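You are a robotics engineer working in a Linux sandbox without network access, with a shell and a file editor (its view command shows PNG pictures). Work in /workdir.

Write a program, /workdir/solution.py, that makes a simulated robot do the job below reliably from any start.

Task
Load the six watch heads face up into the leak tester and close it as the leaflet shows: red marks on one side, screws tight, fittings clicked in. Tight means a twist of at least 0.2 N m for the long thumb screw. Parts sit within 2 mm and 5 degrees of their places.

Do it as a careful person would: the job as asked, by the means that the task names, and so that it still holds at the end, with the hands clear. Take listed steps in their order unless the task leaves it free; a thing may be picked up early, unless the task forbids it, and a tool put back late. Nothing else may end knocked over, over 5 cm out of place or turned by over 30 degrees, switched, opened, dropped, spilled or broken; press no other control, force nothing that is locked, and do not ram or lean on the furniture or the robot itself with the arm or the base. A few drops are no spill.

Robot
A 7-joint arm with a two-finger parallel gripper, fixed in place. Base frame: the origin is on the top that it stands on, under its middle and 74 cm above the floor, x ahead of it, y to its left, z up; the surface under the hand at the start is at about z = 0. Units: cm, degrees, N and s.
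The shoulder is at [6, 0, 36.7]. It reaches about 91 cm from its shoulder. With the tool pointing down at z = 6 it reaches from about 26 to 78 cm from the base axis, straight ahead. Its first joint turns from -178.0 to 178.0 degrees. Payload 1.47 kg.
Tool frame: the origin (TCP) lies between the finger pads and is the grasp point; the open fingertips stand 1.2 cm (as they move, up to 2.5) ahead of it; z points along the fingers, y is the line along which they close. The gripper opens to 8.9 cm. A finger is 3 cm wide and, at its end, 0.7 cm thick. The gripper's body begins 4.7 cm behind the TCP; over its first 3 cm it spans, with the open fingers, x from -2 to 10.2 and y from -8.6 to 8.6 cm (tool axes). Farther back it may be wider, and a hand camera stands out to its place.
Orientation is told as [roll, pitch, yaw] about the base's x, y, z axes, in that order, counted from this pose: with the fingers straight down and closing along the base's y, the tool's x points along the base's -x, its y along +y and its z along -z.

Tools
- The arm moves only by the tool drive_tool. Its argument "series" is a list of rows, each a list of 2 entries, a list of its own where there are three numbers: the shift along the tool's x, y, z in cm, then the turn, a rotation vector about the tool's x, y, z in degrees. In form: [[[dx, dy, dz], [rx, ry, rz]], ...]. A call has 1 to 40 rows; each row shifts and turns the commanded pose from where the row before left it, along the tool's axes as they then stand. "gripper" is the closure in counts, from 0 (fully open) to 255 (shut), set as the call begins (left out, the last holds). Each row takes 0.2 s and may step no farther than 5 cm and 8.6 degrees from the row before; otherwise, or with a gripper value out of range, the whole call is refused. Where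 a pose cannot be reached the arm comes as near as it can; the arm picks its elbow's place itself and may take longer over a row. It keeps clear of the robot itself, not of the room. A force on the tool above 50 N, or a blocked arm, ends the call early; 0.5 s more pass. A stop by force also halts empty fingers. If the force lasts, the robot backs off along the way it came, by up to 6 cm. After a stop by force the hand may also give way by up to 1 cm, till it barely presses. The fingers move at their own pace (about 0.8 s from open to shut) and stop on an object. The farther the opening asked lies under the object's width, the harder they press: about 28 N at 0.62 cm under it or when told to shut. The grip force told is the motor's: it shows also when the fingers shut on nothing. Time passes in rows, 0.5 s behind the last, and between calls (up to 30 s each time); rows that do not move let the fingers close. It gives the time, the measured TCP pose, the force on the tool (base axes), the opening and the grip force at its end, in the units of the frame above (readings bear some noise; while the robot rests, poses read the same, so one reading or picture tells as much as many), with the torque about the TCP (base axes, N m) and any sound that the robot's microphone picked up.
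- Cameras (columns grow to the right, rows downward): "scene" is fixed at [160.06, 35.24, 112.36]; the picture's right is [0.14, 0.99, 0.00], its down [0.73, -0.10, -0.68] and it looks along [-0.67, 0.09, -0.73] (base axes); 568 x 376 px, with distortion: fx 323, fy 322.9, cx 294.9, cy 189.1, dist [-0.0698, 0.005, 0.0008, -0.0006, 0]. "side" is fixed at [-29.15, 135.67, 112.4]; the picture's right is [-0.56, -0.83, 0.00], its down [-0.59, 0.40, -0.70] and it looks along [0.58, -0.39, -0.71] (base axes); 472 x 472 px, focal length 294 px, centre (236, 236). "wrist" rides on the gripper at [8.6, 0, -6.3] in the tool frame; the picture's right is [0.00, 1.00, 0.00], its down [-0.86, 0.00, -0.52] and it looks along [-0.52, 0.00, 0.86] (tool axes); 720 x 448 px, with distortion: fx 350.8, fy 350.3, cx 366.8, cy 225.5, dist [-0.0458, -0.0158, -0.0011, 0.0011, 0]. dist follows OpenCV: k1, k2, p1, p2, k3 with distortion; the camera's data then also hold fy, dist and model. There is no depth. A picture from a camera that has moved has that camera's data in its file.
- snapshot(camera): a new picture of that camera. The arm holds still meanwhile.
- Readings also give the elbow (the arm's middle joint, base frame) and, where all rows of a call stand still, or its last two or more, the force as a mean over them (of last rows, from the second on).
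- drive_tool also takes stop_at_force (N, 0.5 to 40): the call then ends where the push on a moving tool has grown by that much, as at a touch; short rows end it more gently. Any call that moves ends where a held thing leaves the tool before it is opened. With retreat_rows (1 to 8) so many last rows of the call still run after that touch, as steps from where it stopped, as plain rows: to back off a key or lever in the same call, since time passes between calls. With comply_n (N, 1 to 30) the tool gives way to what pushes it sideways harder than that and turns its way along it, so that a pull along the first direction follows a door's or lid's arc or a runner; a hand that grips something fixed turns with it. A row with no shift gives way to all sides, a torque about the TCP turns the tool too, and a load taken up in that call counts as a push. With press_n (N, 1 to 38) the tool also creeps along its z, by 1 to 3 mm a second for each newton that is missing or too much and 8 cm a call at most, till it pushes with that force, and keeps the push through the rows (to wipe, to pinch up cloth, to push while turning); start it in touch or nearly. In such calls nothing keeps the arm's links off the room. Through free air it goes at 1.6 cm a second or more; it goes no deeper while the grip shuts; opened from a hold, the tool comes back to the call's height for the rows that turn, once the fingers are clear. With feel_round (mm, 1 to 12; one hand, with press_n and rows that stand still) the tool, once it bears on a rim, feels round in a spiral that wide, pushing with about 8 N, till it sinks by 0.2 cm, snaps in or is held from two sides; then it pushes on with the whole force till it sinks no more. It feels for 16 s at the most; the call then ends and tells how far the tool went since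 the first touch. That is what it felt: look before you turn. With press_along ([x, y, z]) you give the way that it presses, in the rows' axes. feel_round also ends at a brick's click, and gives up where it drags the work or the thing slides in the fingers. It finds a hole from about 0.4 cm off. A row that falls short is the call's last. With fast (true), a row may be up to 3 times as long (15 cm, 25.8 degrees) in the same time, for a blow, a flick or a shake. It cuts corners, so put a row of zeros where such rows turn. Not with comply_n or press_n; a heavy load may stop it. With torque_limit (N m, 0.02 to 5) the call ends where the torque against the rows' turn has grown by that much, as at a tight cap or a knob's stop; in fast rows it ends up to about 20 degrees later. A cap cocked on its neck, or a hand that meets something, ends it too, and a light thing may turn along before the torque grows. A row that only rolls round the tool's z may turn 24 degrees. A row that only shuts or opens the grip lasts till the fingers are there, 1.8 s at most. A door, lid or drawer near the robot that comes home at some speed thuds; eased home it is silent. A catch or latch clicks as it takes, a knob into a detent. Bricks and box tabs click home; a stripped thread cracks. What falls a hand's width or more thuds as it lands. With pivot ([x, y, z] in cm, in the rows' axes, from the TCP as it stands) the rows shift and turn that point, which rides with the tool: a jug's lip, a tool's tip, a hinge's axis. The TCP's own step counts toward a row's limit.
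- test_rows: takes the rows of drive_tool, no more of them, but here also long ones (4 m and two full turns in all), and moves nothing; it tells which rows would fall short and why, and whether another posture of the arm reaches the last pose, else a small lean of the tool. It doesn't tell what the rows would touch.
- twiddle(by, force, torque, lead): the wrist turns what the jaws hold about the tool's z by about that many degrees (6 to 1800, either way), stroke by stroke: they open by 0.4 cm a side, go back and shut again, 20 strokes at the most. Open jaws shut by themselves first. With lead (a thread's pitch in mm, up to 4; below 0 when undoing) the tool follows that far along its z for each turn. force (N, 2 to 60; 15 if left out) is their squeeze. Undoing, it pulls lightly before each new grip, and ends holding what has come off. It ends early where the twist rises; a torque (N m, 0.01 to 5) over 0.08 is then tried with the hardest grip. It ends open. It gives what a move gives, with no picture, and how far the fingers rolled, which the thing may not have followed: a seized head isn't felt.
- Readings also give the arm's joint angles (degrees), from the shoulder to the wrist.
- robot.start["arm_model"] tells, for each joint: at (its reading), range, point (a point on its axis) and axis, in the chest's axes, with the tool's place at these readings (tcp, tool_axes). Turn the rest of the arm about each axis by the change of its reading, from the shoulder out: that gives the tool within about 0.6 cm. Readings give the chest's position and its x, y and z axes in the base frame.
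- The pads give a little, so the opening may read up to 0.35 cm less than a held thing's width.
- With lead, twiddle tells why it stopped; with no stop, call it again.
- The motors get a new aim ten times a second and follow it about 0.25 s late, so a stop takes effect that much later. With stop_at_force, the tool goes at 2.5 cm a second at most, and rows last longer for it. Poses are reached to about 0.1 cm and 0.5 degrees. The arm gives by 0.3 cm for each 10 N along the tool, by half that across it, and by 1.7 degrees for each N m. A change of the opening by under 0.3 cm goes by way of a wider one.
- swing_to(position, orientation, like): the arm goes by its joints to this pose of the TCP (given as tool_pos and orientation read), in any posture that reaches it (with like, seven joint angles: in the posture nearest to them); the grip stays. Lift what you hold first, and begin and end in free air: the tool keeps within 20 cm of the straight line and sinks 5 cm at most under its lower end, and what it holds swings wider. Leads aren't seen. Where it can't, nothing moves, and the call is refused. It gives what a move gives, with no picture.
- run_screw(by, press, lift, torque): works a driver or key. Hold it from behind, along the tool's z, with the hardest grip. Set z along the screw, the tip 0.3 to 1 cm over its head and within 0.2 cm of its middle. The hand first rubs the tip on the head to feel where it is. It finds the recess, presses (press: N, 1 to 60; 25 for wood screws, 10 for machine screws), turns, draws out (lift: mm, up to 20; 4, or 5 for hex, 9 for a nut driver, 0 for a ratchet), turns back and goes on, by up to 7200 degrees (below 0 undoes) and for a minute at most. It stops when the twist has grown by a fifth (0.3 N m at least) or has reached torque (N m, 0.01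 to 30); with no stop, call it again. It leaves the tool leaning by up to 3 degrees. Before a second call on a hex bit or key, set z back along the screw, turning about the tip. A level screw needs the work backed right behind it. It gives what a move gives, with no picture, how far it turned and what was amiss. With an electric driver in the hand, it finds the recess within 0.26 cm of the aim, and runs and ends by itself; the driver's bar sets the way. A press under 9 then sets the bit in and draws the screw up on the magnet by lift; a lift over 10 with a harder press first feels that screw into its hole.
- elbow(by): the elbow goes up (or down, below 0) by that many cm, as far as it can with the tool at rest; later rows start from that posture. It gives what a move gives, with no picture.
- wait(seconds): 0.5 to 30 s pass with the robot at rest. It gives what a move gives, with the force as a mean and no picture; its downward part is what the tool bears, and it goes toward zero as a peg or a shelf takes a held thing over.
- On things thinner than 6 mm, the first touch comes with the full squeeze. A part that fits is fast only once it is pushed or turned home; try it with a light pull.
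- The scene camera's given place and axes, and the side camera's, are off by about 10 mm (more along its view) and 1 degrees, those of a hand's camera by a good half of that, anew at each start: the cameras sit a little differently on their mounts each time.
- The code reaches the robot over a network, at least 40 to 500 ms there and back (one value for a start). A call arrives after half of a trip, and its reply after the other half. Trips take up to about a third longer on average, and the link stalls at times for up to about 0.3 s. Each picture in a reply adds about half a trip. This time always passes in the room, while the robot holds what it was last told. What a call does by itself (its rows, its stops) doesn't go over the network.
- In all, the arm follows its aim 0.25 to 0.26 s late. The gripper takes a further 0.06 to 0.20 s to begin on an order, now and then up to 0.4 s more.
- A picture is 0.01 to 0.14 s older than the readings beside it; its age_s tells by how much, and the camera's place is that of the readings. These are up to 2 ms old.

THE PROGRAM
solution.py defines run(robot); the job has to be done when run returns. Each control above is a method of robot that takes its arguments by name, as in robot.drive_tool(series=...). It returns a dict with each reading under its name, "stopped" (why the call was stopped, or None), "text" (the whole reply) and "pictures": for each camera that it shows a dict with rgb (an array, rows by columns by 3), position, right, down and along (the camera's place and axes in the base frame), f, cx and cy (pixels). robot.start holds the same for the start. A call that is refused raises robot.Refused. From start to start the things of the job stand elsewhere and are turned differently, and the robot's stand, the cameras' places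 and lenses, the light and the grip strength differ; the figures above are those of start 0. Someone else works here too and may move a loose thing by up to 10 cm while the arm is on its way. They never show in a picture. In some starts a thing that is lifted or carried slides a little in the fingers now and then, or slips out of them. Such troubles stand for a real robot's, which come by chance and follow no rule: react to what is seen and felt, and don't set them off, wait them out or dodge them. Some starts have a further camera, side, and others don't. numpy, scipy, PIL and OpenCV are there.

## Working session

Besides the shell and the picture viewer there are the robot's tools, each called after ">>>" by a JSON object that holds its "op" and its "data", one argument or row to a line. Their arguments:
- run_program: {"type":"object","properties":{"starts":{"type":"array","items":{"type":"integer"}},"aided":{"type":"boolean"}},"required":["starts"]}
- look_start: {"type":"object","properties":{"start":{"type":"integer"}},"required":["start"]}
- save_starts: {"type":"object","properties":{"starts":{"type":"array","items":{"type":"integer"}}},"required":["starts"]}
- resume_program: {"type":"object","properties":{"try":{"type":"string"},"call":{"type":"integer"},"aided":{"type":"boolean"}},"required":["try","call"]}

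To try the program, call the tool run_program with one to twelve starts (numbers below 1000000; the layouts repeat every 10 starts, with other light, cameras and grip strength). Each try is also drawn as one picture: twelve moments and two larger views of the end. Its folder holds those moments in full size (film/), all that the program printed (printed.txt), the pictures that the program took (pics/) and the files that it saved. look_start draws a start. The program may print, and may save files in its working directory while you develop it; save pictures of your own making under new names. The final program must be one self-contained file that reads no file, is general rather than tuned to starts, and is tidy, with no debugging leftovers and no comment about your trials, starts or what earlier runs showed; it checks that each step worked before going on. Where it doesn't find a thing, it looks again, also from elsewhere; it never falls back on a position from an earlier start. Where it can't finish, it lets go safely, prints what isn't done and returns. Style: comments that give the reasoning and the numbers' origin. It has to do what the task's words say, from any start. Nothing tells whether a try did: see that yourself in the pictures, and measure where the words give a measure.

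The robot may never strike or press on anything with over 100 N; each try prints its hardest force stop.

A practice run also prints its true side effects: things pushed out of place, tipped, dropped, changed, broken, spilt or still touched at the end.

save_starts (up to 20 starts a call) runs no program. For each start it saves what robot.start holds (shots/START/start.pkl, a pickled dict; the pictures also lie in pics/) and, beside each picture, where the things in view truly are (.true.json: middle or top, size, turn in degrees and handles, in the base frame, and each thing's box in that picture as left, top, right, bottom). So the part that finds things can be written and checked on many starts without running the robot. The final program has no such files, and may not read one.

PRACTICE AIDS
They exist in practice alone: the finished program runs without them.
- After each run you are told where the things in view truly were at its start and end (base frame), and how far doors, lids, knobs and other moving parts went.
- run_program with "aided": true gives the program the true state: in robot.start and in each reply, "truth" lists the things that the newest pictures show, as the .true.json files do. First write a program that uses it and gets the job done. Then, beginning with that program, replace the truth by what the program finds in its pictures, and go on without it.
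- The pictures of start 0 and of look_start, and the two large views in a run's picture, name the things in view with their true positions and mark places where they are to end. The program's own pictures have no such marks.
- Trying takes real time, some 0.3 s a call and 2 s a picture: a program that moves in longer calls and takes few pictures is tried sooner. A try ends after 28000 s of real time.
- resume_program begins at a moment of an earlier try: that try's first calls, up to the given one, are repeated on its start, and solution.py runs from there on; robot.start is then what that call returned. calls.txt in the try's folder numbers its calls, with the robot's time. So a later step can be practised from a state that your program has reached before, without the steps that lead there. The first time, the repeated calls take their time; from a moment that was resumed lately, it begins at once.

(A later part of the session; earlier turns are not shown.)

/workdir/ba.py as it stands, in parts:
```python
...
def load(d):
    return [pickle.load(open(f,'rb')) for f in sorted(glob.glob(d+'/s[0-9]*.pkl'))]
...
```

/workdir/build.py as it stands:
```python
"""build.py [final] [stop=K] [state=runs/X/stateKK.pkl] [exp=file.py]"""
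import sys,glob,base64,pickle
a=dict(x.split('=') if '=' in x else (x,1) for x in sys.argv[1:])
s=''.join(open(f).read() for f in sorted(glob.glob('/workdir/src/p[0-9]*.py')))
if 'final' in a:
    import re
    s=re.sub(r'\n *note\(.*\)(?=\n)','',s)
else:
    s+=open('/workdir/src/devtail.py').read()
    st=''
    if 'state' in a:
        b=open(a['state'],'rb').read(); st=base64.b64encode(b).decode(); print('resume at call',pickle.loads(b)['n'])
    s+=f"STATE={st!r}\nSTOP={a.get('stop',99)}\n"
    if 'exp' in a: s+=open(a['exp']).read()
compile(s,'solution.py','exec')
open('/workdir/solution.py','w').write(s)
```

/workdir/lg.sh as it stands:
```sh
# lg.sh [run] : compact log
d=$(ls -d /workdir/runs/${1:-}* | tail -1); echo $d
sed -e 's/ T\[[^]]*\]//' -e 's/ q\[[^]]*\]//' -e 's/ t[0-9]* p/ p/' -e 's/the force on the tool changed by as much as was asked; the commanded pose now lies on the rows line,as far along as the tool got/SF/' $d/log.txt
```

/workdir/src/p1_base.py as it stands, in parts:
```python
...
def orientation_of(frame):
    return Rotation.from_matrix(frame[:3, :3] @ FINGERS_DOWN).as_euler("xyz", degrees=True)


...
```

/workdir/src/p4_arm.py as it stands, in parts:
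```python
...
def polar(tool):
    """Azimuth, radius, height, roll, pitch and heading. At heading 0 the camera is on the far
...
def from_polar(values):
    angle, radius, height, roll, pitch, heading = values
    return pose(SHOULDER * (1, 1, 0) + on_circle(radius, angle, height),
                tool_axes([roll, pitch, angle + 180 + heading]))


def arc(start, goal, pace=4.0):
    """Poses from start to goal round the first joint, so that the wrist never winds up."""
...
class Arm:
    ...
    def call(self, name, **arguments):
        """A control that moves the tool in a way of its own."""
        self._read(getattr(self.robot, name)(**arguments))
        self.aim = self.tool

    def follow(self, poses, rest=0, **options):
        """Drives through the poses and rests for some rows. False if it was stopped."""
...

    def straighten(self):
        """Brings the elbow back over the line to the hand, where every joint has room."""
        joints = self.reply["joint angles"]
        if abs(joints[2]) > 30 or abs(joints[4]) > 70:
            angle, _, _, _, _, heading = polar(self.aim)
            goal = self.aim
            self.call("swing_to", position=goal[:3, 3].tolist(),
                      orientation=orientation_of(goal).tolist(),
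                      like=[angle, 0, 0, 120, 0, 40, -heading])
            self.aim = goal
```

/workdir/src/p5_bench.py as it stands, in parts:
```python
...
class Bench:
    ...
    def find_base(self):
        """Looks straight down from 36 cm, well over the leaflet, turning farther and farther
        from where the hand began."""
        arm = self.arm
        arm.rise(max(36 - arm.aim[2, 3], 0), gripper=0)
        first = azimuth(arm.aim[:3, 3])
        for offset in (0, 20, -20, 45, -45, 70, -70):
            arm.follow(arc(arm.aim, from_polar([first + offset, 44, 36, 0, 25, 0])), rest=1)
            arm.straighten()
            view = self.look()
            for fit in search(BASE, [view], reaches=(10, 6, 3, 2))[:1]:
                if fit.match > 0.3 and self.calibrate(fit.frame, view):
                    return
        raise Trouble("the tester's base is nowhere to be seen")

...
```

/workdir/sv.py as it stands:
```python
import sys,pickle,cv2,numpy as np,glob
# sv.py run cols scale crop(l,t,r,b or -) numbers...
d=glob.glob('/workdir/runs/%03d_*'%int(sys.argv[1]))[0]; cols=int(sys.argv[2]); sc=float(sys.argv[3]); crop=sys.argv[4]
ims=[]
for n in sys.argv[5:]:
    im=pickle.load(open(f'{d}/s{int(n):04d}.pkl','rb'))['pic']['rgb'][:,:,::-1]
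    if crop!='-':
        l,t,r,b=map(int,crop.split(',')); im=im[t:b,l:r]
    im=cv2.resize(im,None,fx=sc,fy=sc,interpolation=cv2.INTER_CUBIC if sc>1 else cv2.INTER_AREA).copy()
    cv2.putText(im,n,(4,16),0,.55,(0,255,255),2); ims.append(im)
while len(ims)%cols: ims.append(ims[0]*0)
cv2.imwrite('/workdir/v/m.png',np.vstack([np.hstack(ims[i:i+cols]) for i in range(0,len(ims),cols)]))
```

```bash
cd /workdir; sh lg.sh | awk '/STEP 22 /,/^400 /' | cut -c1-230 | head -75
```

```text
# === STEP 22 click_in hand pump call 334
335 drive {n16} p[67.29,-36.9,15.33] o[0.0,5.1,149.7] F[-0.2,-0.5,-0.8] w8.86 
336 snap
#T sealed watch head [34.0, -33.1, 3.8] yaw 51.0 tilt 0 z [3.3, 4.4]
# spot hand pump <[ 67.29 -36.73   0.8 ] y-0.0 l0.0 m0.96 n75> [-0.04 -0.01  0.  ]
337 drive {n1,g152} p[67.27,-36.91,15.31] o[0.0,5.1,149.7] F[0.1,0.0,0.3] w3.59 
338 drive {n1} p[67.28,-36.85,11.84] o[0.0,5.1,149.7] F[0.1,-0.3,0.2] w3.59 
339 drive {n7,sf6} p[67.12,-36.77,9.24] o[0.0,5.1,149.7] F[0.2,-0.2,0.0] w3.59 
340 drive {n1,g255} p[67.14,-36.76,9.25] o[0.0,5.1,149.7] F[-0.3,0.2,-0.3] w2.38 
341 drive {n3} p[67.19,-36.76,11.24] o[0.0,5.1,149.7] F[0.2,-0.4,-0.2] w2.38 
342 drive {n13} p[37.78,-35.96,18.11] o[0.0,4.8,129.7] F[-0.5,0.4,-0.2] w2.38 
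343 snap
#T black hand pump [37.9, -36.0, 13.6] yaw -22.0 tilt 1 z [9.7, 17.6]
# held <[ 37.88 -36.07   9.73] y-20.0 l0.0 m0.60 n80> [-0.03  0.    0.04] [ 0.    0.22 -0.  ]
344 drive {n3} p[37.92,-35.98,16.99] o[0.0,4.8,129.7] F[0.8,-0.2,-0.8] w2.38 
# sink [ 0.01 -0.03  1.03]
345 drive {n15,sf4} p[37.96,-36.0,16.0] o[0.5,4.9,129.7] F[-0.9,0.1,1.2] w2.38 stopped in row 13: SF
# sink [ 0.01 -0.11  0.04]
346 drive {n10,press_n: 18,press_along: [-0.08541692313736747,-0.008694642595847839,0.9963073584150002]} p[37.91,-36.04,15.89] o[-0.2,5.1,129.4] F[-7.4,5.1,17.3] w2.38 heard: snap
# pressed [ 0.06 -0.11 -0.07] ['chest axes', 'chest position', 'elbow', 'finger_force', 'ft_force', 'grip_width', 'heard', 'joint angles', "joints allow a turn about the tool's z of", 'mean force', 'orientation', 'pictures', 'stop
347 drive {n6} p[37.88,-35.99,15.87] o[-0.1,5.1,129.3] F[-4.1,2.3,6.7] w2.38 
348 drive {n6,sf4} p[37.88,-35.99,15.87] o[-0.1,5.0,129.3] F[-2.2,-0.1,1.6] w2.38 stopped in row 2: SF
# pulled [ 0.   -0.05 -0.09]
349 drive {n1,g152} p[37.87,-35.98,15.87] o[-0.1,5.0,129.4] F[-0.5,0.9,0.6] w3.6 
350 drive {n3} p[37.96,-35.98,18.45] o[-0.1,5.1,129.4] F[-1.1,-0.4,-0.5] w3.6 
351 drive {n3,g0} p[38.06,-35.91,22.31] o[0.2,4.9,129.3] F[-0.3,0.5,0.1] w8.88 
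352 snap
#T black hand pump [38.0, -36.1, 11.4] yaw -22.0 tilt 0 z [7.5, 15.4]
# spot hand pump <[ 37.91 -36.12   7.45] y-20.0 l0.0 m0.74 n73> [-0.05 -0.1   0.  ]
# spot tester base <[ 33.97 -35.97   0.  ] y0.1 l0.0 m1.00 n1> [-0.    0.05  0.  ]
# === STEP 23 click_in bleed valve call 352
353 drive {n8} p[52.42,-35.89,10.54] o[0.2,-0.3,139.9] F[0.0,0.2,-0.3] w8.88 
354 snap
# spot bleed valve <[ 52.3  -36.09   0.8 ] y-0.0 l0.0 m0.98 n54> [-0.05 -0.04  0.  ]
355 drive {n1,g169} p[52.41,-35.89,10.52] o[0.2,-0.3,139.9] F[0.3,0.3,-0.1] w3.0 
356 drive {n1} p[52.17,-35.92,6.96] o[0.2,-0.4,139.9] F[-0.2,-0.1,-0.2] w3.0 
357 drive {n7,sf6} p[52.33,-35.96,4.53] o[0.2,-0.3,139.9] F[0.2,0.4,0.2] w3.0 
358 drive {n1,g255} p[52.32,-35.96,4.51] o[0.2,-0.3,139.9] F[-0.3,0.5,0.7] w1.75 
359 drive {n3} p[52.34,-35.99,6.63] o[0.2,-0.3,139.9] F[0.2,0.6,0.6] w1.75 
360 drive {n14} p[29.85,-36.0,13.37] o[0.8,-0.5,90.0] F[0.2,-1.0,-1.0] w1.75 
361 snap
#T red bleed valve [29.8, -36.1, 11.1] yaw -52.0 tilt 1 z [9.7, 12.6]
# held <[ 29.76 -36.1    9.68] y-49.9 l0.6 m0.93 n28> [ 0.   -0.   -0.02] [-0. -0. -0.]
362 drive {n3} p[29.99,-35.86,12.36] o[0.8,-0.5,90.1] F[-0.2,-1.1,-0.2] w1.75 
363 drive {n1} p[29.98,-35.86,12.35] o[0.8,-0.5,90.0] F[0.6,-0.3,0.3] w1.75 
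364 drive {n1} p[30.11,-36.01,12.38] o[0.8,-0.5,90.0] F[0.0,0.3,0.4] w1.75 
365 drive {n1} p[30.09,-35.98,12.36] o[0.8,-0.5,90.0] F[-0.8,-0.6,0.5] w1.75 
# sink [ 0.07 -0.01  1.08]
366 drive {n15,sf4} p[30.03,-35.96,11.79] o[0.8,-0.5,90.0] F[0.6,0.1,0.8] w1.75 stopped in row 8: SF
# sink [0.01 0.01 0.51]
367 drive {n10,sf4} p[30.03,-35.96,11.78] o[0.8,-0.5,90.0] F[0.6,-0.5,-1.7] w1.75 stopped in row 4: SF
# sink [0.01 0.01 0.5 ]
368 snap
#T red bleed valve [30.0, -36.1, 9.5] yaw -52.0 tilt 1 z [8.1, 11.0]
# held <[ 29.92 -36.08   8.06] y-49.9 l0.4 m0.93 n28> [0. 0. 0.] [ 0. -0. -0.]
369 drive {n1} p[30.01,-35.95,12.32] o[0.8,-0.5,90.1] F[0.2,-0.3,-0.4] w1.75 
370 drive {n1} p[30.13,-35.86,12.3] o[0.8,-0.5,90.1] F[0.4,0.1,0.5] w1.75 
371 drive {n1} p[30.01,-35.85,12.37] o[0.8,-0.5,90.0] F[0.8,-0.7,0.3] w1.75 
372 drive {n1} p[30.02,-35.97,12.39] o[0.8,-0.5,90.0] F[0.1,0.4,0.1] w1.75 
# sink [ 0.   -0.    1.12]
373 drive {n16,sf4} p[30.03,-35.98,11.78] o[0.8,-0.5,90.0] F[-0.2,0.4,2.0] w1.75 stopped in row 10: SF
# sink [ 0.01 -0.01  0.51]
374 drive {n10,sf4} p[30.03,-35.98,11.78] o[0.8,-0.4,90.0] F[0.8,0.0,-0.5] w1.75 stopped in row 3: SF
# sink [ 0.01 -0.02  0.51]
375 snap
# held <[ 29.92 -36.12   8.07] y-49.9 l0.0 m0.93 n28> [0. 0. 0.] [-0. -0.  0.]
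376 drive {n1} p[30.01,-35.98,12.34] o[0.8,-0.5,90.1] F[-0.9,-0.2,-0.2] w1.75 
377 drive {n1} p[30.22,-35.89,12.29] o[0.8,-0.5,90.1] F[0.3,0.0,0.3] w1.75 
378 drive {n1} p[30.12,-35.88,12.26] o[0.8,-0.5,90.1] F[-0.6,-0.1,1.1] w1.75 
379 drive {n1} p[30.13,-35.9,12.27] o[0.8,-0.5,90.0] F[-0.1,0.4,-0.6] w1.75 
380 drive {n1} p[30.24,-36.0,12.28] o[0.8,-0.5,90.0] F[1.3,-0.5,-0.2] w1.75 
# sink [ 0.22 -0.03  1.01]
381 drive {n15,sf4} p[30.22,-35.9,12.02] o[0.8,-0.5,90.0] F[-0.8,-0.4,0.5] w1.75 stopped in row 5: SF
# sink [0.2  0.07 0.75]
382 drive {n12,sf4} p[30.19,-35.91,11.99] o[0.8,-0.5,90.0] F[-1.0,-0.4,1.2] w1.75 stopped in row 3: SF
```

```bash
cd /workdir; sh lg.sh | awk '/STEP 23 /,0' | grep '^# sink\|#T' | cut -c1-50 | awk '/sink/{l=$0} /#T/{print l, $0}' | cut -c1-90| head -8;  sh lg.sh | awk '/STEP 23 /,0' | grep -B2 snap | grep sink | tr '\n' ' '; echo; grep '^29[3-9]\|^30[0-4]\|^32[2-9]' runs/012_start2/log.txt | grep -v snap | sed 's/ F\[.* q/ q/' | cut -c1-290
```

```text
 #T red bleed valve [29.8, -36.1, 11.1] yaw -52.0 t
# sink [0.01 0.01 0.5 ] #T red bleed valve [30.0, -36.1, 9.5] yaw -52.0 ti
# sink [0.17 0.06 0.72] #T red bleed valve [30.2, -36.0, 9.7] yaw -53.0 ti
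# sink [0.01 0.06 0.72] #T red bleed valve [30.0, -36.0, 9.7] yaw -53.0 ti
# sink [0.26 0.19 0.79] #T red bleed valve [30.2, -35.8, 9.8] yaw -53.0 ti
# sink [-0.04  0.23  0.73] #T red bleed valve [29.9, -35.8, 9.8] yaw -53.0 ti
# sink [-0.18  0.09  0.73] #T red bleed valve [29.8, -36.0, 9.8] yaw -54.0 ti
# sink [ 0.23 -0.24  0.74] #T red bleed valve [30.2, -36.3, 9.8] yaw -54.0 ti
# sink [0.01 0.01 0.5 ] # sink [ 0.01 -0.02  0.51] # sink [0.17 0.06 0.72] # sink [0.01 0.06 0.72] # sink [-0.02  0.04  0.47] # sink [-0.   -0.1   0.51] # sink [ 0.3  -0.01  0.76] # sink [0.26 0.19 0.79] # sink [-0.04  0.23  0.73] # sink [-0.17  0.23  0.73] # sink [-0.18  0.09  0.73] # sink [-0.01 -0.11  0.5 ] # sink [-0.   -0.13  0.5 ] # sink [ 0.23 -0.24  0.74] 
293 twidd {by: 1800,lead: 1.0,torque: 0.3} t734 p[28.63,-41.46,10.29] o[0.1,-0.6,-82.4] q[-5,42,-56,125,54,43,164] fingers rolled: 900.0 | strokes: 6
294 drive {n3} t735 p[28.6,-41.42,12.73] o[0.1,-0.7,-82.4] q[-2,39,-60,125,50,45,166] 
295 drive {n3,g0} t737 p[28.58,-41.47,16.74] o[0.1,-0.7,-82.4] q[3,35,-67,125,45,48,170] 
297 drive {n21} t740 p[30.42,-39.97,16.78] o[0.1,-0.5,-103.0] q[14,89,-97,122,86,95,175] out of reach,approached as far as the arm can: row 5 (row 5: joint 7 at its end (1 is at the shoulder); short by 0.9 cm and 8.0 degrees)
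298 swing {position: [30.42,-39.97,16.78],orientation: [0.09999999999999377,-0.49999999999999434,-103.0],like: [np.float64(-58.57681295341547),0,0,120,0,40,np.float64(-135.57681295341547)]} t747 p[30.38,-39.99,16.76] o[0.1,-0.7,-103.0] q[-56,14,-3,129,0,37,-136] 
300 twidd {by: 1800,lead: 1.0,torque: 0.3} t750 p[30.37,-39.99,16.74] o[0.1,-0.6,-103.1] q[-56,14,-3,129,1,37,-136] fingers rolled: 0.0 | strokes: 0 | stopped: the jaws are shut,and hold nothing
301 drive {n3} t752 p[30.42,-40.01,19.29] o[0.1,-0.7,-103.1] q[-55,11,-3,128,0,41,-136] 
302 drive {n3,g0} t753 p[30.23,-39.97,23.24] o[0.2,-0.6,-103.0] q[-55,6,-4,126,0,47,-136] 
304 drive {n20} t759 p[39.36,-41.43,16.81] o[-0.1,-0.1,128.9] q[-36,25,-16,113,10,43,-7] 
322 drive {n3} t1033 p[28.35,-30.56,12.8] o[0.7,0.1,-74.3] q[22,25,-71,145,46,35,167] 
323 drive {n3,g0} t1035 p[28.45,-30.6,16.8] o[0.9,0.4,-74.3] q[36,29,-88,144,45,45,167] 
325 drive {n26} t1038 p[28.86,-32.51,21.22] o[0.5,-0.1,-105.2] q[18,113,-115,134,92,124,175] out of reach,approached as far as the arm can: row 7 (row 7: joint 7 at its end (1 is at the shoulder); short by 0.5 cm and 7.0 degrees) | the forearm leant on something,up to 20 N
326 swing {position: [28.86,-32.51,21.22],orientation: [0.49999999999999434,-0.09999999999999377,-105.19999999999997],like: [np.float64(-54.886330386408034),0,0,120,0,40,np.float64(-129.68633038640803)]} t1045 p[28.86,-32.46,21.24] o[0.3,0.1,-105.1] q[-53,-4,-2,142,0,42,-130] the forearm l
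328 drive {n1,g147} t1047 p[28.86,-32.55,21.24] o[0.5,-0.3,-105.2] q[-53,-4,-2,142,0,41,-130] 
329 drive {n18} t1052 p[28.49,-41.54,12.62] o[0.1,0.2,118.4] q[-46,21,-15,128,10,32,-7] 
```

```bash
cd /workdir; python3 - <<'E'
p='/workdir/src/p4_arm.py'
s=open(p).read()
i=s.index('    def straighten')
s=s[:i]+'''    def swing(self, goal):
        """Goes to the goal by the joints, with the elbow over the line to the hand and the wrist
        unwound, where every joint has room."""
        angle, _, _, _, _, heading = polar(goal)
        self.call("swing_to", position=goal[:3, 3].tolist(),
                  orientation=orientation_of(goal).tolist(),
                  like=[float(angle), 0, 0, 120, 0, 40, float(-heading)])
        self.aim = goal

    def straighten(self):
        """The arm lets its elbow drift sideways as it moves, and in the end into a limit."""
        joints = self.reply["joint angles"]
        if abs(joints[2]) > 35 or abs(joints[4]) > 70:
            self.swing(self.aim)


'''
open(p,'w').write(s)
p='/workdir/src/p5_bench.py'
s=open(p).read()
s=s.replace('''            arm.follow(arc(arm.aim, from_polar([first + offset, 44, 36, 0, 25, 0])), rest=1)
            arm.straighten()
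''','''            arm.swing(from_polar([first + offset, 44, 36, 0, 25, 0]))
''')
open(p,'w').write(s)
E
python3 build.py stop=12
```

```text
(no output)
```

>>> {"op": "run_program", "data": {
  "starts": [0,3,4,5,6,7],
  "aided": true
}}

```text
start 0: the program ran to its end; ended at 56 s after 26 calls; force stops 0; side effects: none; picture: runs/013_start0/film.png
truly, at the start (base frame, cm): round watch rack middle [86.5, 3.1, 1.8], turned 178.0 degrees; round watch rack middle [72.1, 3.6, 1.8], turned 178.0 degrees; clear chamber tube middle [70.5, -10.9, 3.1], turned 178.0 degrees; blue chamber lid middle [86.1, -11.5, 2.2], turned 178.0 degrees; sealed watch head middle [35.6, 5.9, 1.5], turned -109.0 degrees; sealed watch head middle [28.1, 5.8, 1.5], turned -86.0 degrees; sealed watch head middle [20.6, 5.7, 1.5], turned -63.0 degrees; sealed watch head middle [35.7, -1.1, 1.5], turned -40.0 degrees; sealed watch head middle [28.2, -1.2, 1.5], turned -17.0 degrees; sealed watch head middle [20.7, -1.3, 1.5], turned 6.0 degrees; long thumb screw middle [36.7, -15.8, 4.4], turned -179.0 degrees; long thumb screw middle [31.1, -15.9, 4.4], turned -179.0 degrees; long thumb screw middle [25.5, -16.0, 4.4], turned -179.0 degrees; long thumb screw middle [19.9, -16.0, 4.4], turned -179.0 degrees; pressure gauge middle [28.3, -8.9, 2.4], turned -179.0 degrees; red bleed valve middle [35.8, -8.8, 2.3], turned -179.0 degrees
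truly, at the end (base frame, cm): round watch rack middle [86.5, 3.1, 1.8], turned 178.0 degrees; round watch rack middle [72.1, 3.6, 1.8], turned 178.0 degrees; clear chamber tube middle [70.5, -10.9, 3.1], turned 178.0 degrees; blue chamber lid middle [86.1, -11.5, 2.2], turned 178.0 degrees; sealed watch head middle [35.6, 5.9, 1.5], turned -109.0 degrees; sealed watch head middle [28.1, 5.8, 1.5], turned -86.0 degrees; sealed watch head middle [20.6, 5.7, 1.5], turned -63.0 degrees; sealed watch head middle [35.7, -1.1, 1.5], turned -40.0 degrees; sealed watch head middle [28.2, -1.2, 1.5], turned -17.0 degrees; sealed watch head middle [20.7, -1.3, 1.5], turned 6.0 degrees; long thumb screw middle [36.7, -15.8, 4.4], turned -179.0 degrees; pressure gauge middle [28.3, -8.9, 2.4], turned -179.0 degrees; red bleed valve middle [35.8, -8.8, 2.3], turned -179.0 degrees; black hand pump middle [20.8, -9.0, 4.8], turned -179.0 degrees; chamber parts board middle [79.0, -4.4, 0.3], turned 178.0 degrees; leak tester base middle [51.0, -9.0, 1.2], turned 180.0 degrees
# === STEP 2 stack watch rack call 21           ~~~~~~~~~~~~^^
Refused: it found no way there; nothing moved

start 3: the program ran to its end; ended at 58 s after 26 calls; force stops 0; side effects: none; picture: runs/013_start3/film.png
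truly, at the start (base frame, cm): round watch rack middle [86.7, 3.6, 1.8], turned 179.0 degrees; round watch rack middle [72.3, 3.9, 1.8], turned 179.0 degrees; clear chamber tube middle [71.0, -10.6, 3.1], turned 179.0 degrees; blue chamber lid middle [86.6, -11.0, 2.2], turned 179.0 degrees; sealed watch head middle [35.0, 5.2, 1.5], turned -110.0 degrees; sealed watch head middle [27.5, 5.2, 1.5], turned -87.0 degrees; sealed watch head middle [20.0, 5.2, 1.5], turned -64.0 degrees; sealed watch head middle [35.0, -1.8, 1.5], turned -41.0 degrees; sealed watch head middle [27.5, -1.8, 1.5], turned -18.0 degrees; sealed watch head middle [20.0, -1.8, 1.5], turned 5.0 degrees; long thumb screw middle [35.9, -16.5, 4.4], turned -180.0 degrees; long thumb screw middle [30.3, -16.5, 4.4], turned -180.0 degrees; long thumb screw middle [24.7, -16.5, 4.4], turned -180.0 degrees; long thumb screw middle [19.1, -16.5, 4.4], turned -180.0 degrees; pressure gauge middle [27.5, -9.5, 2.4], turned -180.0 degrees; red bleed valve middle [35.0, -9.5, 2.3], turned -180.0 degrees
truly, at the end (base frame, cm): round watch rack middle [86.7, 3.6, 1.8], turned 179.0 degrees; round watch rack middle [72.3, 3.9, 1.8], turned 179.0 degrees; clear chamber tube middle [71.0, -10.6, 3.1], turned 179.0 degrees; blue chamber lid middle [86.6, -11.0, 2.2], turned 179.0 degrees; sealed watch head middle [35.0, 5.2, 1.5], turned -110.0 degrees; sealed watch head middle [27.5, 5.2, 1.5], turned -87.0 degrees; sealed watch head middle [20.0, 5.2, 1.5], turned -64.0 degrees; sealed watch head middle [35.0, -1.8, 1.5], turned -41.0 degrees; sealed watch head middle [27.5, -1.8, 1.5], turned -18.0 degrees; sealed watch head middle [20.0, -1.8, 1.5], turned 5.0 degrees; long thumb screw middle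 [35.9, -16.5, 4.4], turned -180.0 degrees; long thumb screw middle [30.3, -16.5, 4.4], turned -180.0 degrees; long thumb screw middle [24.7, -16.5, 4.4], turned -180.0 degrees; long thumb screw middle [19.1, -16.5, 4.4], turned -180.0 degrees; pressure gauge middle [27.5, -9.5, 2.4], turned -180.0 degrees; red bleed valve middle [35.0, -9.5, 2.3], turned -180.0 degrees
# === STEP 2 stack watch rack call 21           ~~~~~~~~~~~~^^
Refused: it found no way there; nothing moved

start 4: the program ran to its end; ended at 290 s after 184 calls; force stops 0; side effects: none; picture: runs/013_start4/film.png
truly, at the start (base frame, cm): round watch rack middle [87.1, 0.7, 1.8], turned 179.0 degrees; round watch rack middle [72.7, 0.8, 1.8], turned 179.0 degrees; clear chamber tube middle [71.6, -13.8, 3.1], turned 179.0 degrees; blue chamber lid middle [87.2, -13.9, 2.2], turned 179.0 degrees; sealed watch head middle [35.4, 6.2, 1.5], turned -114.0 degrees; sealed watch head middle [27.9, 6.7, 1.5], turned -91.0 degrees; sealed watch head middle [20.4, 7.2, 1.5], turned -68.0 degrees; sealed watch head middle [34.9, -0.8, 1.5], turned -45.0 degrees; sealed watch head middle [27.4, -0.3, 1.5], turned -22.0 degrees; sealed watch head middle [19.9, 0.2, 1.5], turned 1.0 degrees; long thumb screw middle [34.9, -15.5, 4.4], turned 176.0 degrees; long thumb screw middle [29.3, -15.1, 4.4], turned 176.0 degrees; pressure gauge middle [26.9, -8.0, 2.4], turned 176.0 degrees; red bleed valve middle [34.4, -8.4, 2.3], turned 176.0 degrees; black hand pump middle [19.5, -7.5, 4.8], turned 176.0 degrees; leak tester leaflet middle [52.7, -39.6, 13.3], turned -171.0 degrees
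truly, at the end (base frame, cm): round watch rack middle [51.0, -9.0, 4.2], turned -179.0 degrees; round watch rack middle [51.0, -9.0, 2.4], turned 180.0 degrees; clear chamber tube middle [51.0, -9.0, 3.7], turned -171.0 degrees; blue chamber lid middle [51.0, -9.0, 7.2], turned -180.0 degrees; long thumb screw middle [34.9, -15.5, 4.4], turned 176.0 degrees; pressure gauge middle [26.9, -8.0, 2.4], turned 176.0 degrees; red bleed valve middle [34.4, -8.4, 2.3], turned 176.0 degrees; black hand pump middle [19.5, -7.5, 4.8], turned 176.0 degrees; leak tester base middle [51.0, -9.0, 1.2], turned 180.0 degrees; fittings board middle [27.2, -3.5, 3.2], turned 176.0 degrees; leak tester leaflet middle [52.7, -39.6, 13.3], turned -171.0 degrees; chamber parts board middle [79.9, -7.0, 0.3], turned 179.0 degrees

start 5: the program ran to its end; ended at 72 s after 33 calls; force stops 0; side effects: none; picture: runs/013_start5/film.png
truly, at the start (base frame, cm): round watch rack middle [45.8, -61.4, 1.8], turned 93.0 degrees; round watch rack middle [45.1, -47.0, 1.8], turned 93.0 degrees; clear chamber tube middle [30.5, -46.7, 3.1], turned 93.0 degrees; blue chamber lid middle [31.2, -62.3, 2.2], turned 93.0 degrees; sealed watch head middle [51.8, -8.9, 1.5], turned 162.0 degrees; sealed watch head middle [51.5, -1.4, 1.5], turned -175.0 degrees; sealed watch head middle [51.2, 6.0, 1.5], turned -152.0 degrees; sealed watch head middle [44.8, -9.2, 1.5], turned -129.0 degrees; sealed watch head middle [44.5, -1.7, 1.5], turned -106.0 degrees; sealed watch head middle [44.2, 5.8, 1.5], turned -83.0 degrees; long thumb screw middle [30.2, -10.8, 4.4], turned 92.0 degrees; long thumb screw middle [29.9, -5.2, 4.4], turned 92.0 degrees; long thumb screw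 middle [29.7, 0.4, 4.4], turned 92.0 degrees; long thumb screw middle [29.4, 6.0, 4.4], turned 92.0 degrees; pressure gauge middle [36.8, -2.1, 2.4], turned 92.0 degrees; red bleed valve middle [37.1, -9.6, 2.3], turned 92.0 degrees
truly, at the end (base frame, cm): round watch rack middle [45.8, -61.4, 1.8], turned 93.0 degrees; round watch rack middle [42.5, -38.4, 2.1], turned 95.0 degrees; clear chamber tube middle [30.5, -46.7, 3.1], turned 93.0 degrees; blue chamber lid middle [31.2, -62.3, 2.2], turned 93.0 degrees; sealed watch head middle [51.8, -8.9, 1.5], turned 162.0 degrees; sealed watch head middle [51.5, -1.4, 1.5], turned -175.0 degrees; sealed watch head middle [51.2, 6.0, 1.5], turned -152.0 degrees; sealed watch head middle [44.8, -9.2, 1.5], turned -129.0 degrees; sealed watch head middle [44.5, -1.7, 1.5], turned -106.0 degrees; sealed watch head middle [44.2, 5.8, 1.5], turned -83.0 degrees; long thumb screw middle [30.2, -10.8, 4.4], turned 92.0 degrees; long thumb screw middle [29.9, -5.2, 4.4], turned 92.0 degrees; long thumb screw middle [29.7, 0.4, 4.4], turned 92.0 degrees; long thumb screw middle [29.4, 6.0, 4.4], turned 92.0 degrees; pressure gauge middle [36.8, -2.1, 2.4], turned 92.0 degrees; red bleed valve middle [37.1, -9.6, 2.3], turned 92.0 degrees
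# === STEP 2 stack watch rack call 21 line 945, in bring
    self.check_held()
    ~~~~~~~~~~~~~~~^^
  File "solution.py", line 951, in check_held
    raise Trouble("lost")
<run_path>.Trouble: lost

start 6: the program ran to its end; ended at 55 s after 26 calls; force stops 0; side effects: none; picture: runs/013_start6/film.png
truly, at the start (base frame, cm): round watch rack middle [84.9, 1.5, 1.8], turned -178.0 degrees; round watch rack middle [70.5, 1.0, 1.8], turned -178.0 degrees; clear chamber tube middle [70.0, -13.6, 3.1], turned -178.0 degrees; blue chamber lid middle [85.6, -13.1, 2.2], turned -178.0 degrees; sealed watch head middle [35.0, 5.2, 1.5], turned -110.0 degrees; sealed watch head middle [27.5, 5.2, 1.5], turned -87.0 degrees; sealed watch head middle [20.0, 5.2, 1.5], turned -64.0 degrees; sealed watch head middle [35.0, -1.8, 1.5], turned -41.0 degrees; sealed watch head middle [27.5, -1.8, 1.5], turned -18.0 degrees; sealed watch head middle [20.0, -1.8, 1.5], turned 5.0 degrees; long thumb screw middle [35.9, -16.5, 4.4], turned -180.0 degrees; long thumb screw middle [30.3, -16.5, 4.4], turned -180.0 degrees; long thumb screw middle [24.7, -16.5, 4.4], turned -180.0 degrees; long thumb screw middle [19.1, -16.5, 4.4], turned -180.0 degrees; pressure gauge middle [27.5, -9.5, 2.4], turned -180.0 degrees; red bleed valve middle [35.0, -9.5, 2.3], turned -180.0 degrees
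truly, at the end (base frame, cm): round watch rack middle [84.9, 1.5, 1.8], turned -178.0 degrees; round watch rack middle [70.5, 1.0, 1.8], turned -178.0 degrees; clear chamber tube middle [70.0, -13.6, 3.1], turned -178.0 degrees; blue chamber lid middle [85.6, -13.1, 2.2], turned -178.0 degrees; sealed watch head middle [35.0, 5.2, 1.5], turned -110.0 degrees; sealed watch head middle [27.5, 5.2, 1.5], turned -87.0 degrees; sealed watch head middle [20.0, 5.2, 1.5], turned -64.0 degrees; sealed watch head middle [35.0, -1.8, 1.5], turned -41.0 degrees; sealed watch head middle [27.5, -1.8, 1.5], turned -18.0 degrees; sealed watch head middle [20.0, -1.8, 1.5], turned 5.0 degrees; long thumb screw middle [35.9, -16.5, 4.4], turned -180.0 degrees; long thumb screw middle [30.3, -16.5, 4.4], turned -180.0 degrees; long thumb screw middle [24.7, -16.5, 4.4], turned -180.0 degrees; long thumb screw middle [19.1, -16.5, 4.4], turned -180.0 degrees; pressure gauge middle [27.5, -9.5, 2.4], turned -180.0 degrees; red bleed valve middle [35.0, -9.5, 2.3], turned -180.0 degrees
# === STEP 2 stack watch rack call 21           ~~~~~~~~~~~~^^
Refused: it found no way there; nothing moved

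start 7: the program ran to its end; ended at 158 s after 97 calls; force stops 0; side effects: none; picture: runs/013_start7/film.png
truly, at the start (base frame, cm): round watch rack middle [76.0, -9.8, 1.8], turned 139.0 degrees; round watch rack middle [65.1, -0.4, 1.8], turned 139.0 degrees; clear chamber tube middle [54.8, -10.8, 3.1], turned 139.0 degrees; blue chamber lid middle [66.6, -21.0, 2.2], turned 139.0 degrees; sealed watch head middle [40.7, 31.8, 1.5], turned -155.0 degrees; sealed watch head middle [35.4, 37.1, 1.5], turned -132.0 degrees; sealed watch head middle [30.1, 42.4, 1.5], turned -109.0 degrees; sealed watch head middle [35.7, 26.9, 1.5], turned -86.0 degrees; sealed watch head middle [30.4, 32.2, 1.5], turned -63.0 degrees; sealed watch head middle [25.1, 37.5, 1.5], turned -40.0 degrees; long thumb screw middle [26.0, 15.8, 4.4], turned 135.0 degrees; long thumb screw middle [22.0, 19.8, 4.4], turned 135.0 degrees; long thumb screw middle [18.0, 23.8, 4.4], turned 135.0 degrees; long thumb screw middle [14.1, 27.7, 4.4], turned 135.0 degrees; pressure gauge middle [25.0, 26.7, 2.4], turned 135.0 degrees; red bleed valve middle [30.3, 21.4, 2.3], turned 135.0 degrees
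truly, at the end (base frame, cm): round watch rack middle [76.0, -9.7, 1.8], turned 134.0 degrees; round watch rack middle [43.8, 7.1, 2.4], turned 135.0 degrees; clear chamber tube middle [54.8, -10.8, 3.1], turned 139.0 degrees; blue chamber lid middle [66.6, -21.0, 2.2], turned 139.0 degrees; sealed watch head middle [46.6, 6.3, 2.0], turned 170.0 degrees; sealed watch head middle [35.4, 37.1, 1.5], turned -132.0 degrees; sealed watch head middle [30.1, 42.4, 1.5], turned -109.0 degrees; sealed watch head middle [41.9, 5.1, 2.0], turned -81.0 degrees; sealed watch head middle [43.2, 9.8, 2.0], turned -148.0 degrees; sealed watch head middle [25.1, 37.5, 1.5], turned -40.0 degrees; long thumb screw middle [26.0, 15.8, 4.4], turned 135.0 degrees; long thumb screw middle [22.0, 19.8, 4.4], turned 135.0 degrees; long thumb screw middle [18.0, 23.8, 4.4], turned 135.0 degrees; long thumb screw middle [14.1, 27.7, 4.4], turned 135.0 degrees; pressure gauge middle [25.0, 26.7, 2.4], turned 135.0 degrees; red bleed valve middle [30.3, 21.4, 2.3], turned 135.0 degrees
# === STEP 6 stack watch rack call 86 line 945, in bring
    self.check_held()
    ~~~~~~~~~~~~~~~^^
  File "solution.py", line 951, in check_held
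    raise Trouble("lost")
<run_path>.Trouble: lost
```

```bash
cd /workdir; f(){ sed -e 's/ T\[[^]]*\]//' -e 's/ F\[[^]]*\]//' -e 's/ t[0-9]* p/ p/' runs/$1/log.txt; }; f 013_start0 | grep -A3 'STEP 2' | cut -c1-260; f 013_start5 | grep '^2[5-9]\|^3\|#T' | cut -c1-250;  f 013_start7 | grep -A12 '^92 ' | cut -c1-250 | grep -v '^ \|Trace'; f 013_start4 | grep 'held\|g255' | cut -c1-130
```

```text
# === STEP 2 stack watch rack call 21
22 drive {n8} p[72.24,3.7,9.77] o[-0.2,0.0,170.0] w8.87 q[157,-64,-138,71,-44,61,34] 
Traceback (most recent call last):
  File "solution.py", line 1115, in run
3 snap
25 drive {n1,g173} p[45.15,-47.02,9.73] o[-0.1,-0.1,139.8] w2.85 q[-50,45,-1,92,1,44,-11] 
26 drive {n1} p[45.06,-47.06,6.46] o[-0.1,-0.1,139.8] w2.85 q[-50,49,-1,91,1,41,-11] 
27 drive {n7,sf6} p[45.09,-47.04,3.83] o[-0.1,-0.1,139.8] w2.85 q[-50,52,-1,90,1,38,-11] 
28 drive {n1,g255} p[45.09,-47.04,3.91] o[-0.2,-0.1,139.8] w1.54 q[-50,52,-1,90,1,38,-11] 
29 drive {n2} p[45.05,-47.01,5.24] o[-0.1,-0.1,139.8] w1.54 q[-49,50,-1,90,1,40,-11] 
30 drive {n9} p[36.64,-27.16,7.27] o[0.0,0.0,137.5] w0.01 q[-39,21,-2,141,2,18,-1] stopped in row 8: the held thing left the tool; the commanded pose is now the measured one
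31 snap
#T round watch rack [42.5, -38.4, 2.1] yaw 95.0 tilt 4 z [0.6, 3.6]
32 drive {n5} p[36.65,-27.23,19.3] o[0.0,0.1,137.5] w0.01 q[-38,1,-4,140,0,38,1] 
33 snap
92 drive {n1,g255} p[75.98,-9.8,3.69] o[0.0,0.0,-179.9] w1.59 q[-9,75,2,46,-2,59,-7] 
93 drive {n2} p[75.9,-9.78,5.16] o[0.1,-0.1,-179.9] w1.59 q[-9,73,2,48,-2,60,-7] 
94 drive {n13} p[75.45,-8.57,8.61] o[0.1,0.4,-179.5] w0.0 q[-8,65,2,55,-2,59,-7] stopped in row 3: the held thing left the tool; the commanded pose is now the measured one
28 drive {n1,g255} p[72.76,0.83,3.74] o[0.0,0.0,170.0] w1.55 q[1,63,0,69,0,48,10] 
# held <[50.96 -9.02  3.37] y60.4 l0.0 m0.79 n132> [-0.   -0.01  0.03] [-0.14  0.03 -0.42]
43 drive {n1,g255} p[34.89,-0.73,3.77] o[0.0,0.2,-179.8] w3.92 q[-2,18,0,163,-3,-2,0] 
# held <[ 51.07 -11.78   3.31] y-59.8 l0.0 m0.74 n123> [0.   0.   0.07] [-0.  0. -0.]
59 drive {n1,g255} p[35.42,6.23,3.8] o[0.1,-0.1,-170.2] w3.85 q[10,19,0,160,-7,0,8] 
# held <[53.43 -7.62  3.41] y40.1 l0.0 m0.68 n120> [0.   0.   0.06] [-0. -0.  0.]
77 drive {n1,g255} p[27.42,-0.31,3.82] o[0.1,-0.1,180.0] w3.91 q[-2,15,2,176,4,-11,-3] 
# held <[48.48 -7.47  3.35] y-30.0 l0.0 m0.69 n123> [0.   0.   0.05] [-0.  0. -0.]
92 drive {n1,g255} p[86.79,0.72,4.25] o[0.2,30.1,179.9] w1.63 q[0,81,2,46,-5,23,3] 
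# held <[51.12 -8.91  5.23] y60.5 l0.7 m0.80 n121> [-0.01 -0.01  0.03] [-0.11  0.57 -0.37]
110 drive {n1,g255} p[27.91,6.68,3.79] o[-0.2,0.2,-160.0] w3.9 q[16,16,2,173,1,-9,-4] 
# held <[ 51.04 -11.92   5.11] y-79.6 l0.0 m0.68 n122> [ 0.   -0.    0.08] [ 0. -0. -0.]
125 drive {n1,g255} p[19.82,0.19,4.09] o[0.1,-19.8,-179.9] w3.93 q[4,10,-2,175,3,15,-2] 
# held <[53.58 -7.5   5.16] y50.0 l0.0 m0.62 n130> [0.   0.   0.01] [ 0. -0. -0.]
141 drive {n1,g255} p[20.01,6.96,4.13] o[0.0,-14.7,-149.8] w3.89 q[18,10,4,176,-17,10,8] 
# held <[48.54 -7.57  5.11] y-49.9 l0.0 m0.65 n128> [ 0.   -0.    0.06] [-0. -0. -0.]
156 drive {n1,g255} p[72.43,-8.57,6.62] o[-0.1,-0.1,170.0] w0.58 q[-6,60,-2,69,2,51,2] 
# held <[51.01 -9.01  6.7 ] y10.1 l0.1 m0.61 n157> [ 0.1  -0.01 -0.02] [ 0.03 -0.16 -0.  ]
174 drive {n1,g255} p[86.48,-13.73,5.28] o[0.0,34.9,170.0] w3.18 q[-9,80,-2,49,3,16,-1] 
# held <[50.89 -9.03  7.76] y-179.8 l0.3 m0.99 n188> [ 0.01 -0.01 -0.02] [-0.06  0.2  -0.2 ]
```

```bash
cd /workdir; for r in 013_start0 013_start4; do grep -v 'snap\|^#' runs/$r/log.txt | head -12 | sed -e 's/ T\[[^]]*\]//' -e 's/ F\[[^]]*\]//' -e 's/{posi.*}//' | cut -c1-150; done; python3 sv.py 13 1 1 - 1 2>/dev/null; python3 - <<'E'
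import pickle,cv2,numpy as np
ims=[pickle.load(open(f,'rb'))['pic']['rgb'][:,:,::-1] for f in ('/workdir/runs/013_start5/s0033.pkl','/workdir/runs/013_start0/s0015.pkl')]
cv2.imwrite('/workdir/v/m.png',np.hstack(ims))
E
```

```text
1 drive {n1,g0} t1 p[40.77,-30.92,36.01] o[0.0,0.0,0.0] w8.87 q[-44,-2,2,114,0,68,138] 
2 swing  t4 p[38.82,-29.27,35.99] o[-0.1,24.9,138.3] w8.87 q[-35,-24,-6,144,-4,35,3] 
4 drive {n16} t9 p[50.81,-10.0,16.73] o[-0.2,19.9,-131.5] w8.87 q[-1,11,-16,135,42,33,-101] 
6 drive {n12} t12 p[50.24,-5.75,15.41] o[-0.2,0.1,-66.4] w8.87 q[6,13,-13,133,5,34,-125] 
8 drive {n19} t17 p[54.45,-9.8,13.64] o[0.0,-0.1,168.7] w8.87 q[19,26,-31,122,22,38,-16] 
10 drive {n19} t22 p[48.98,-11.94,15.32] o[0.1,-0.1,43.7] w8.87 q[45,26,-60,132,36,41,95] 
12 drive {n12} t25 p[51.81,-9.74,13.96] o[0.2,10.0,108.9] w8.87 q[41,25,-49,133,20,28,49] 
14 drive {n14} t29 p[30.57,-5.91,23.09] o[0.3,10.0,-164.1] w8.87 q[26,-66,-51,170,-49,62,3] 
16 drive {n12} t32 p[28.75,-10.65,23.1] o[0.0,10.0,125.7] w8.87 q[10,-55,-36,171,-43,57,63] 
18 drive {n16} t36 p[76.54,-6.87,23.27] o[-0.1,19.9,-150.7] w8.87 q[136,-57,-124,77,-40,52,-18] 
20 drive {n12} t40 p[76.48,-7.19,23.48] o[0.1,20.0,139.4] w8.87 q[153,-47,-144,76,-48,55,63] 
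22 drive {n8} t54 p[72.24,3.7,9.77] o[-0.2,0.0,170.0] w8.87 q[157,-64,-138,71,-44,61,34] 
1 drive {n3,g0} t1 p[45.18,-19.14,36.0] o[0.0,-0.1,0.0] w8.9 q[-30,-8,3,120,0,68,154] 
2 swing  t5 p[45.53,-19.32,35.99] o[-0.1,25.1,153.9] w8.9 q[-30,-24,4,144,3,35,-2] 
4 drive {n13} t9 p[51.04,-9.76,16.85] o[-0.1,20.3,-131.1] w8.9 q[-7,11,-10,135,41,32,-100] 
6 drive {n12} t12 p[50.23,-5.43,15.46] o[0.1,0.0,-66.2] w8.9 q[0,12,-7,134,3,34,-123] 
8 drive {n19} t16 p[54.61,-9.46,13.73] o[0.2,-0.2,169.0] w8.9 q[13,24,-24,122,16,37,-11] 
10 drive {n19} t21 p[49.1,-11.57,15.42] o[0.1,0.0,44.1] w8.9 q[40,22,-54,132,29,38,100] 
12 drive {n12} t24 p[52.01,-9.48,13.98] o[0.2,9.9,109.2] w8.9 q[35,22,-42,133,13,27,55] 
14 drive {n14} t28 p[30.39,-5.83,23.04] o[0.0,10.1,-164.2] w8.9 q[22,-62,-47,171,-44,58,-1] 
16 drive {n12} t31 p[28.63,-10.75,23.07] o[0.0,9.9,125.8] w8.9 q[4,-53,-30,172,-37,54,59] 
18 drive {n16} t35 p[76.53,-6.67,23.47] o[-0.2,20.0,-150.7] w8.9 q[10,45,-28,77,41,52,-60] 
20 drive {n12} t38 p[76.46,-7.22,23.46] o[0.0,20.0,139.4] w8.9 q[31,54,-52,77,36,50,20] 
22 drive {n8} t52 p[72.75,0.99,9.77] o[0.2,0.1,170.0] w8.9 q[23,62,-36,70,37,59,-6] 
```

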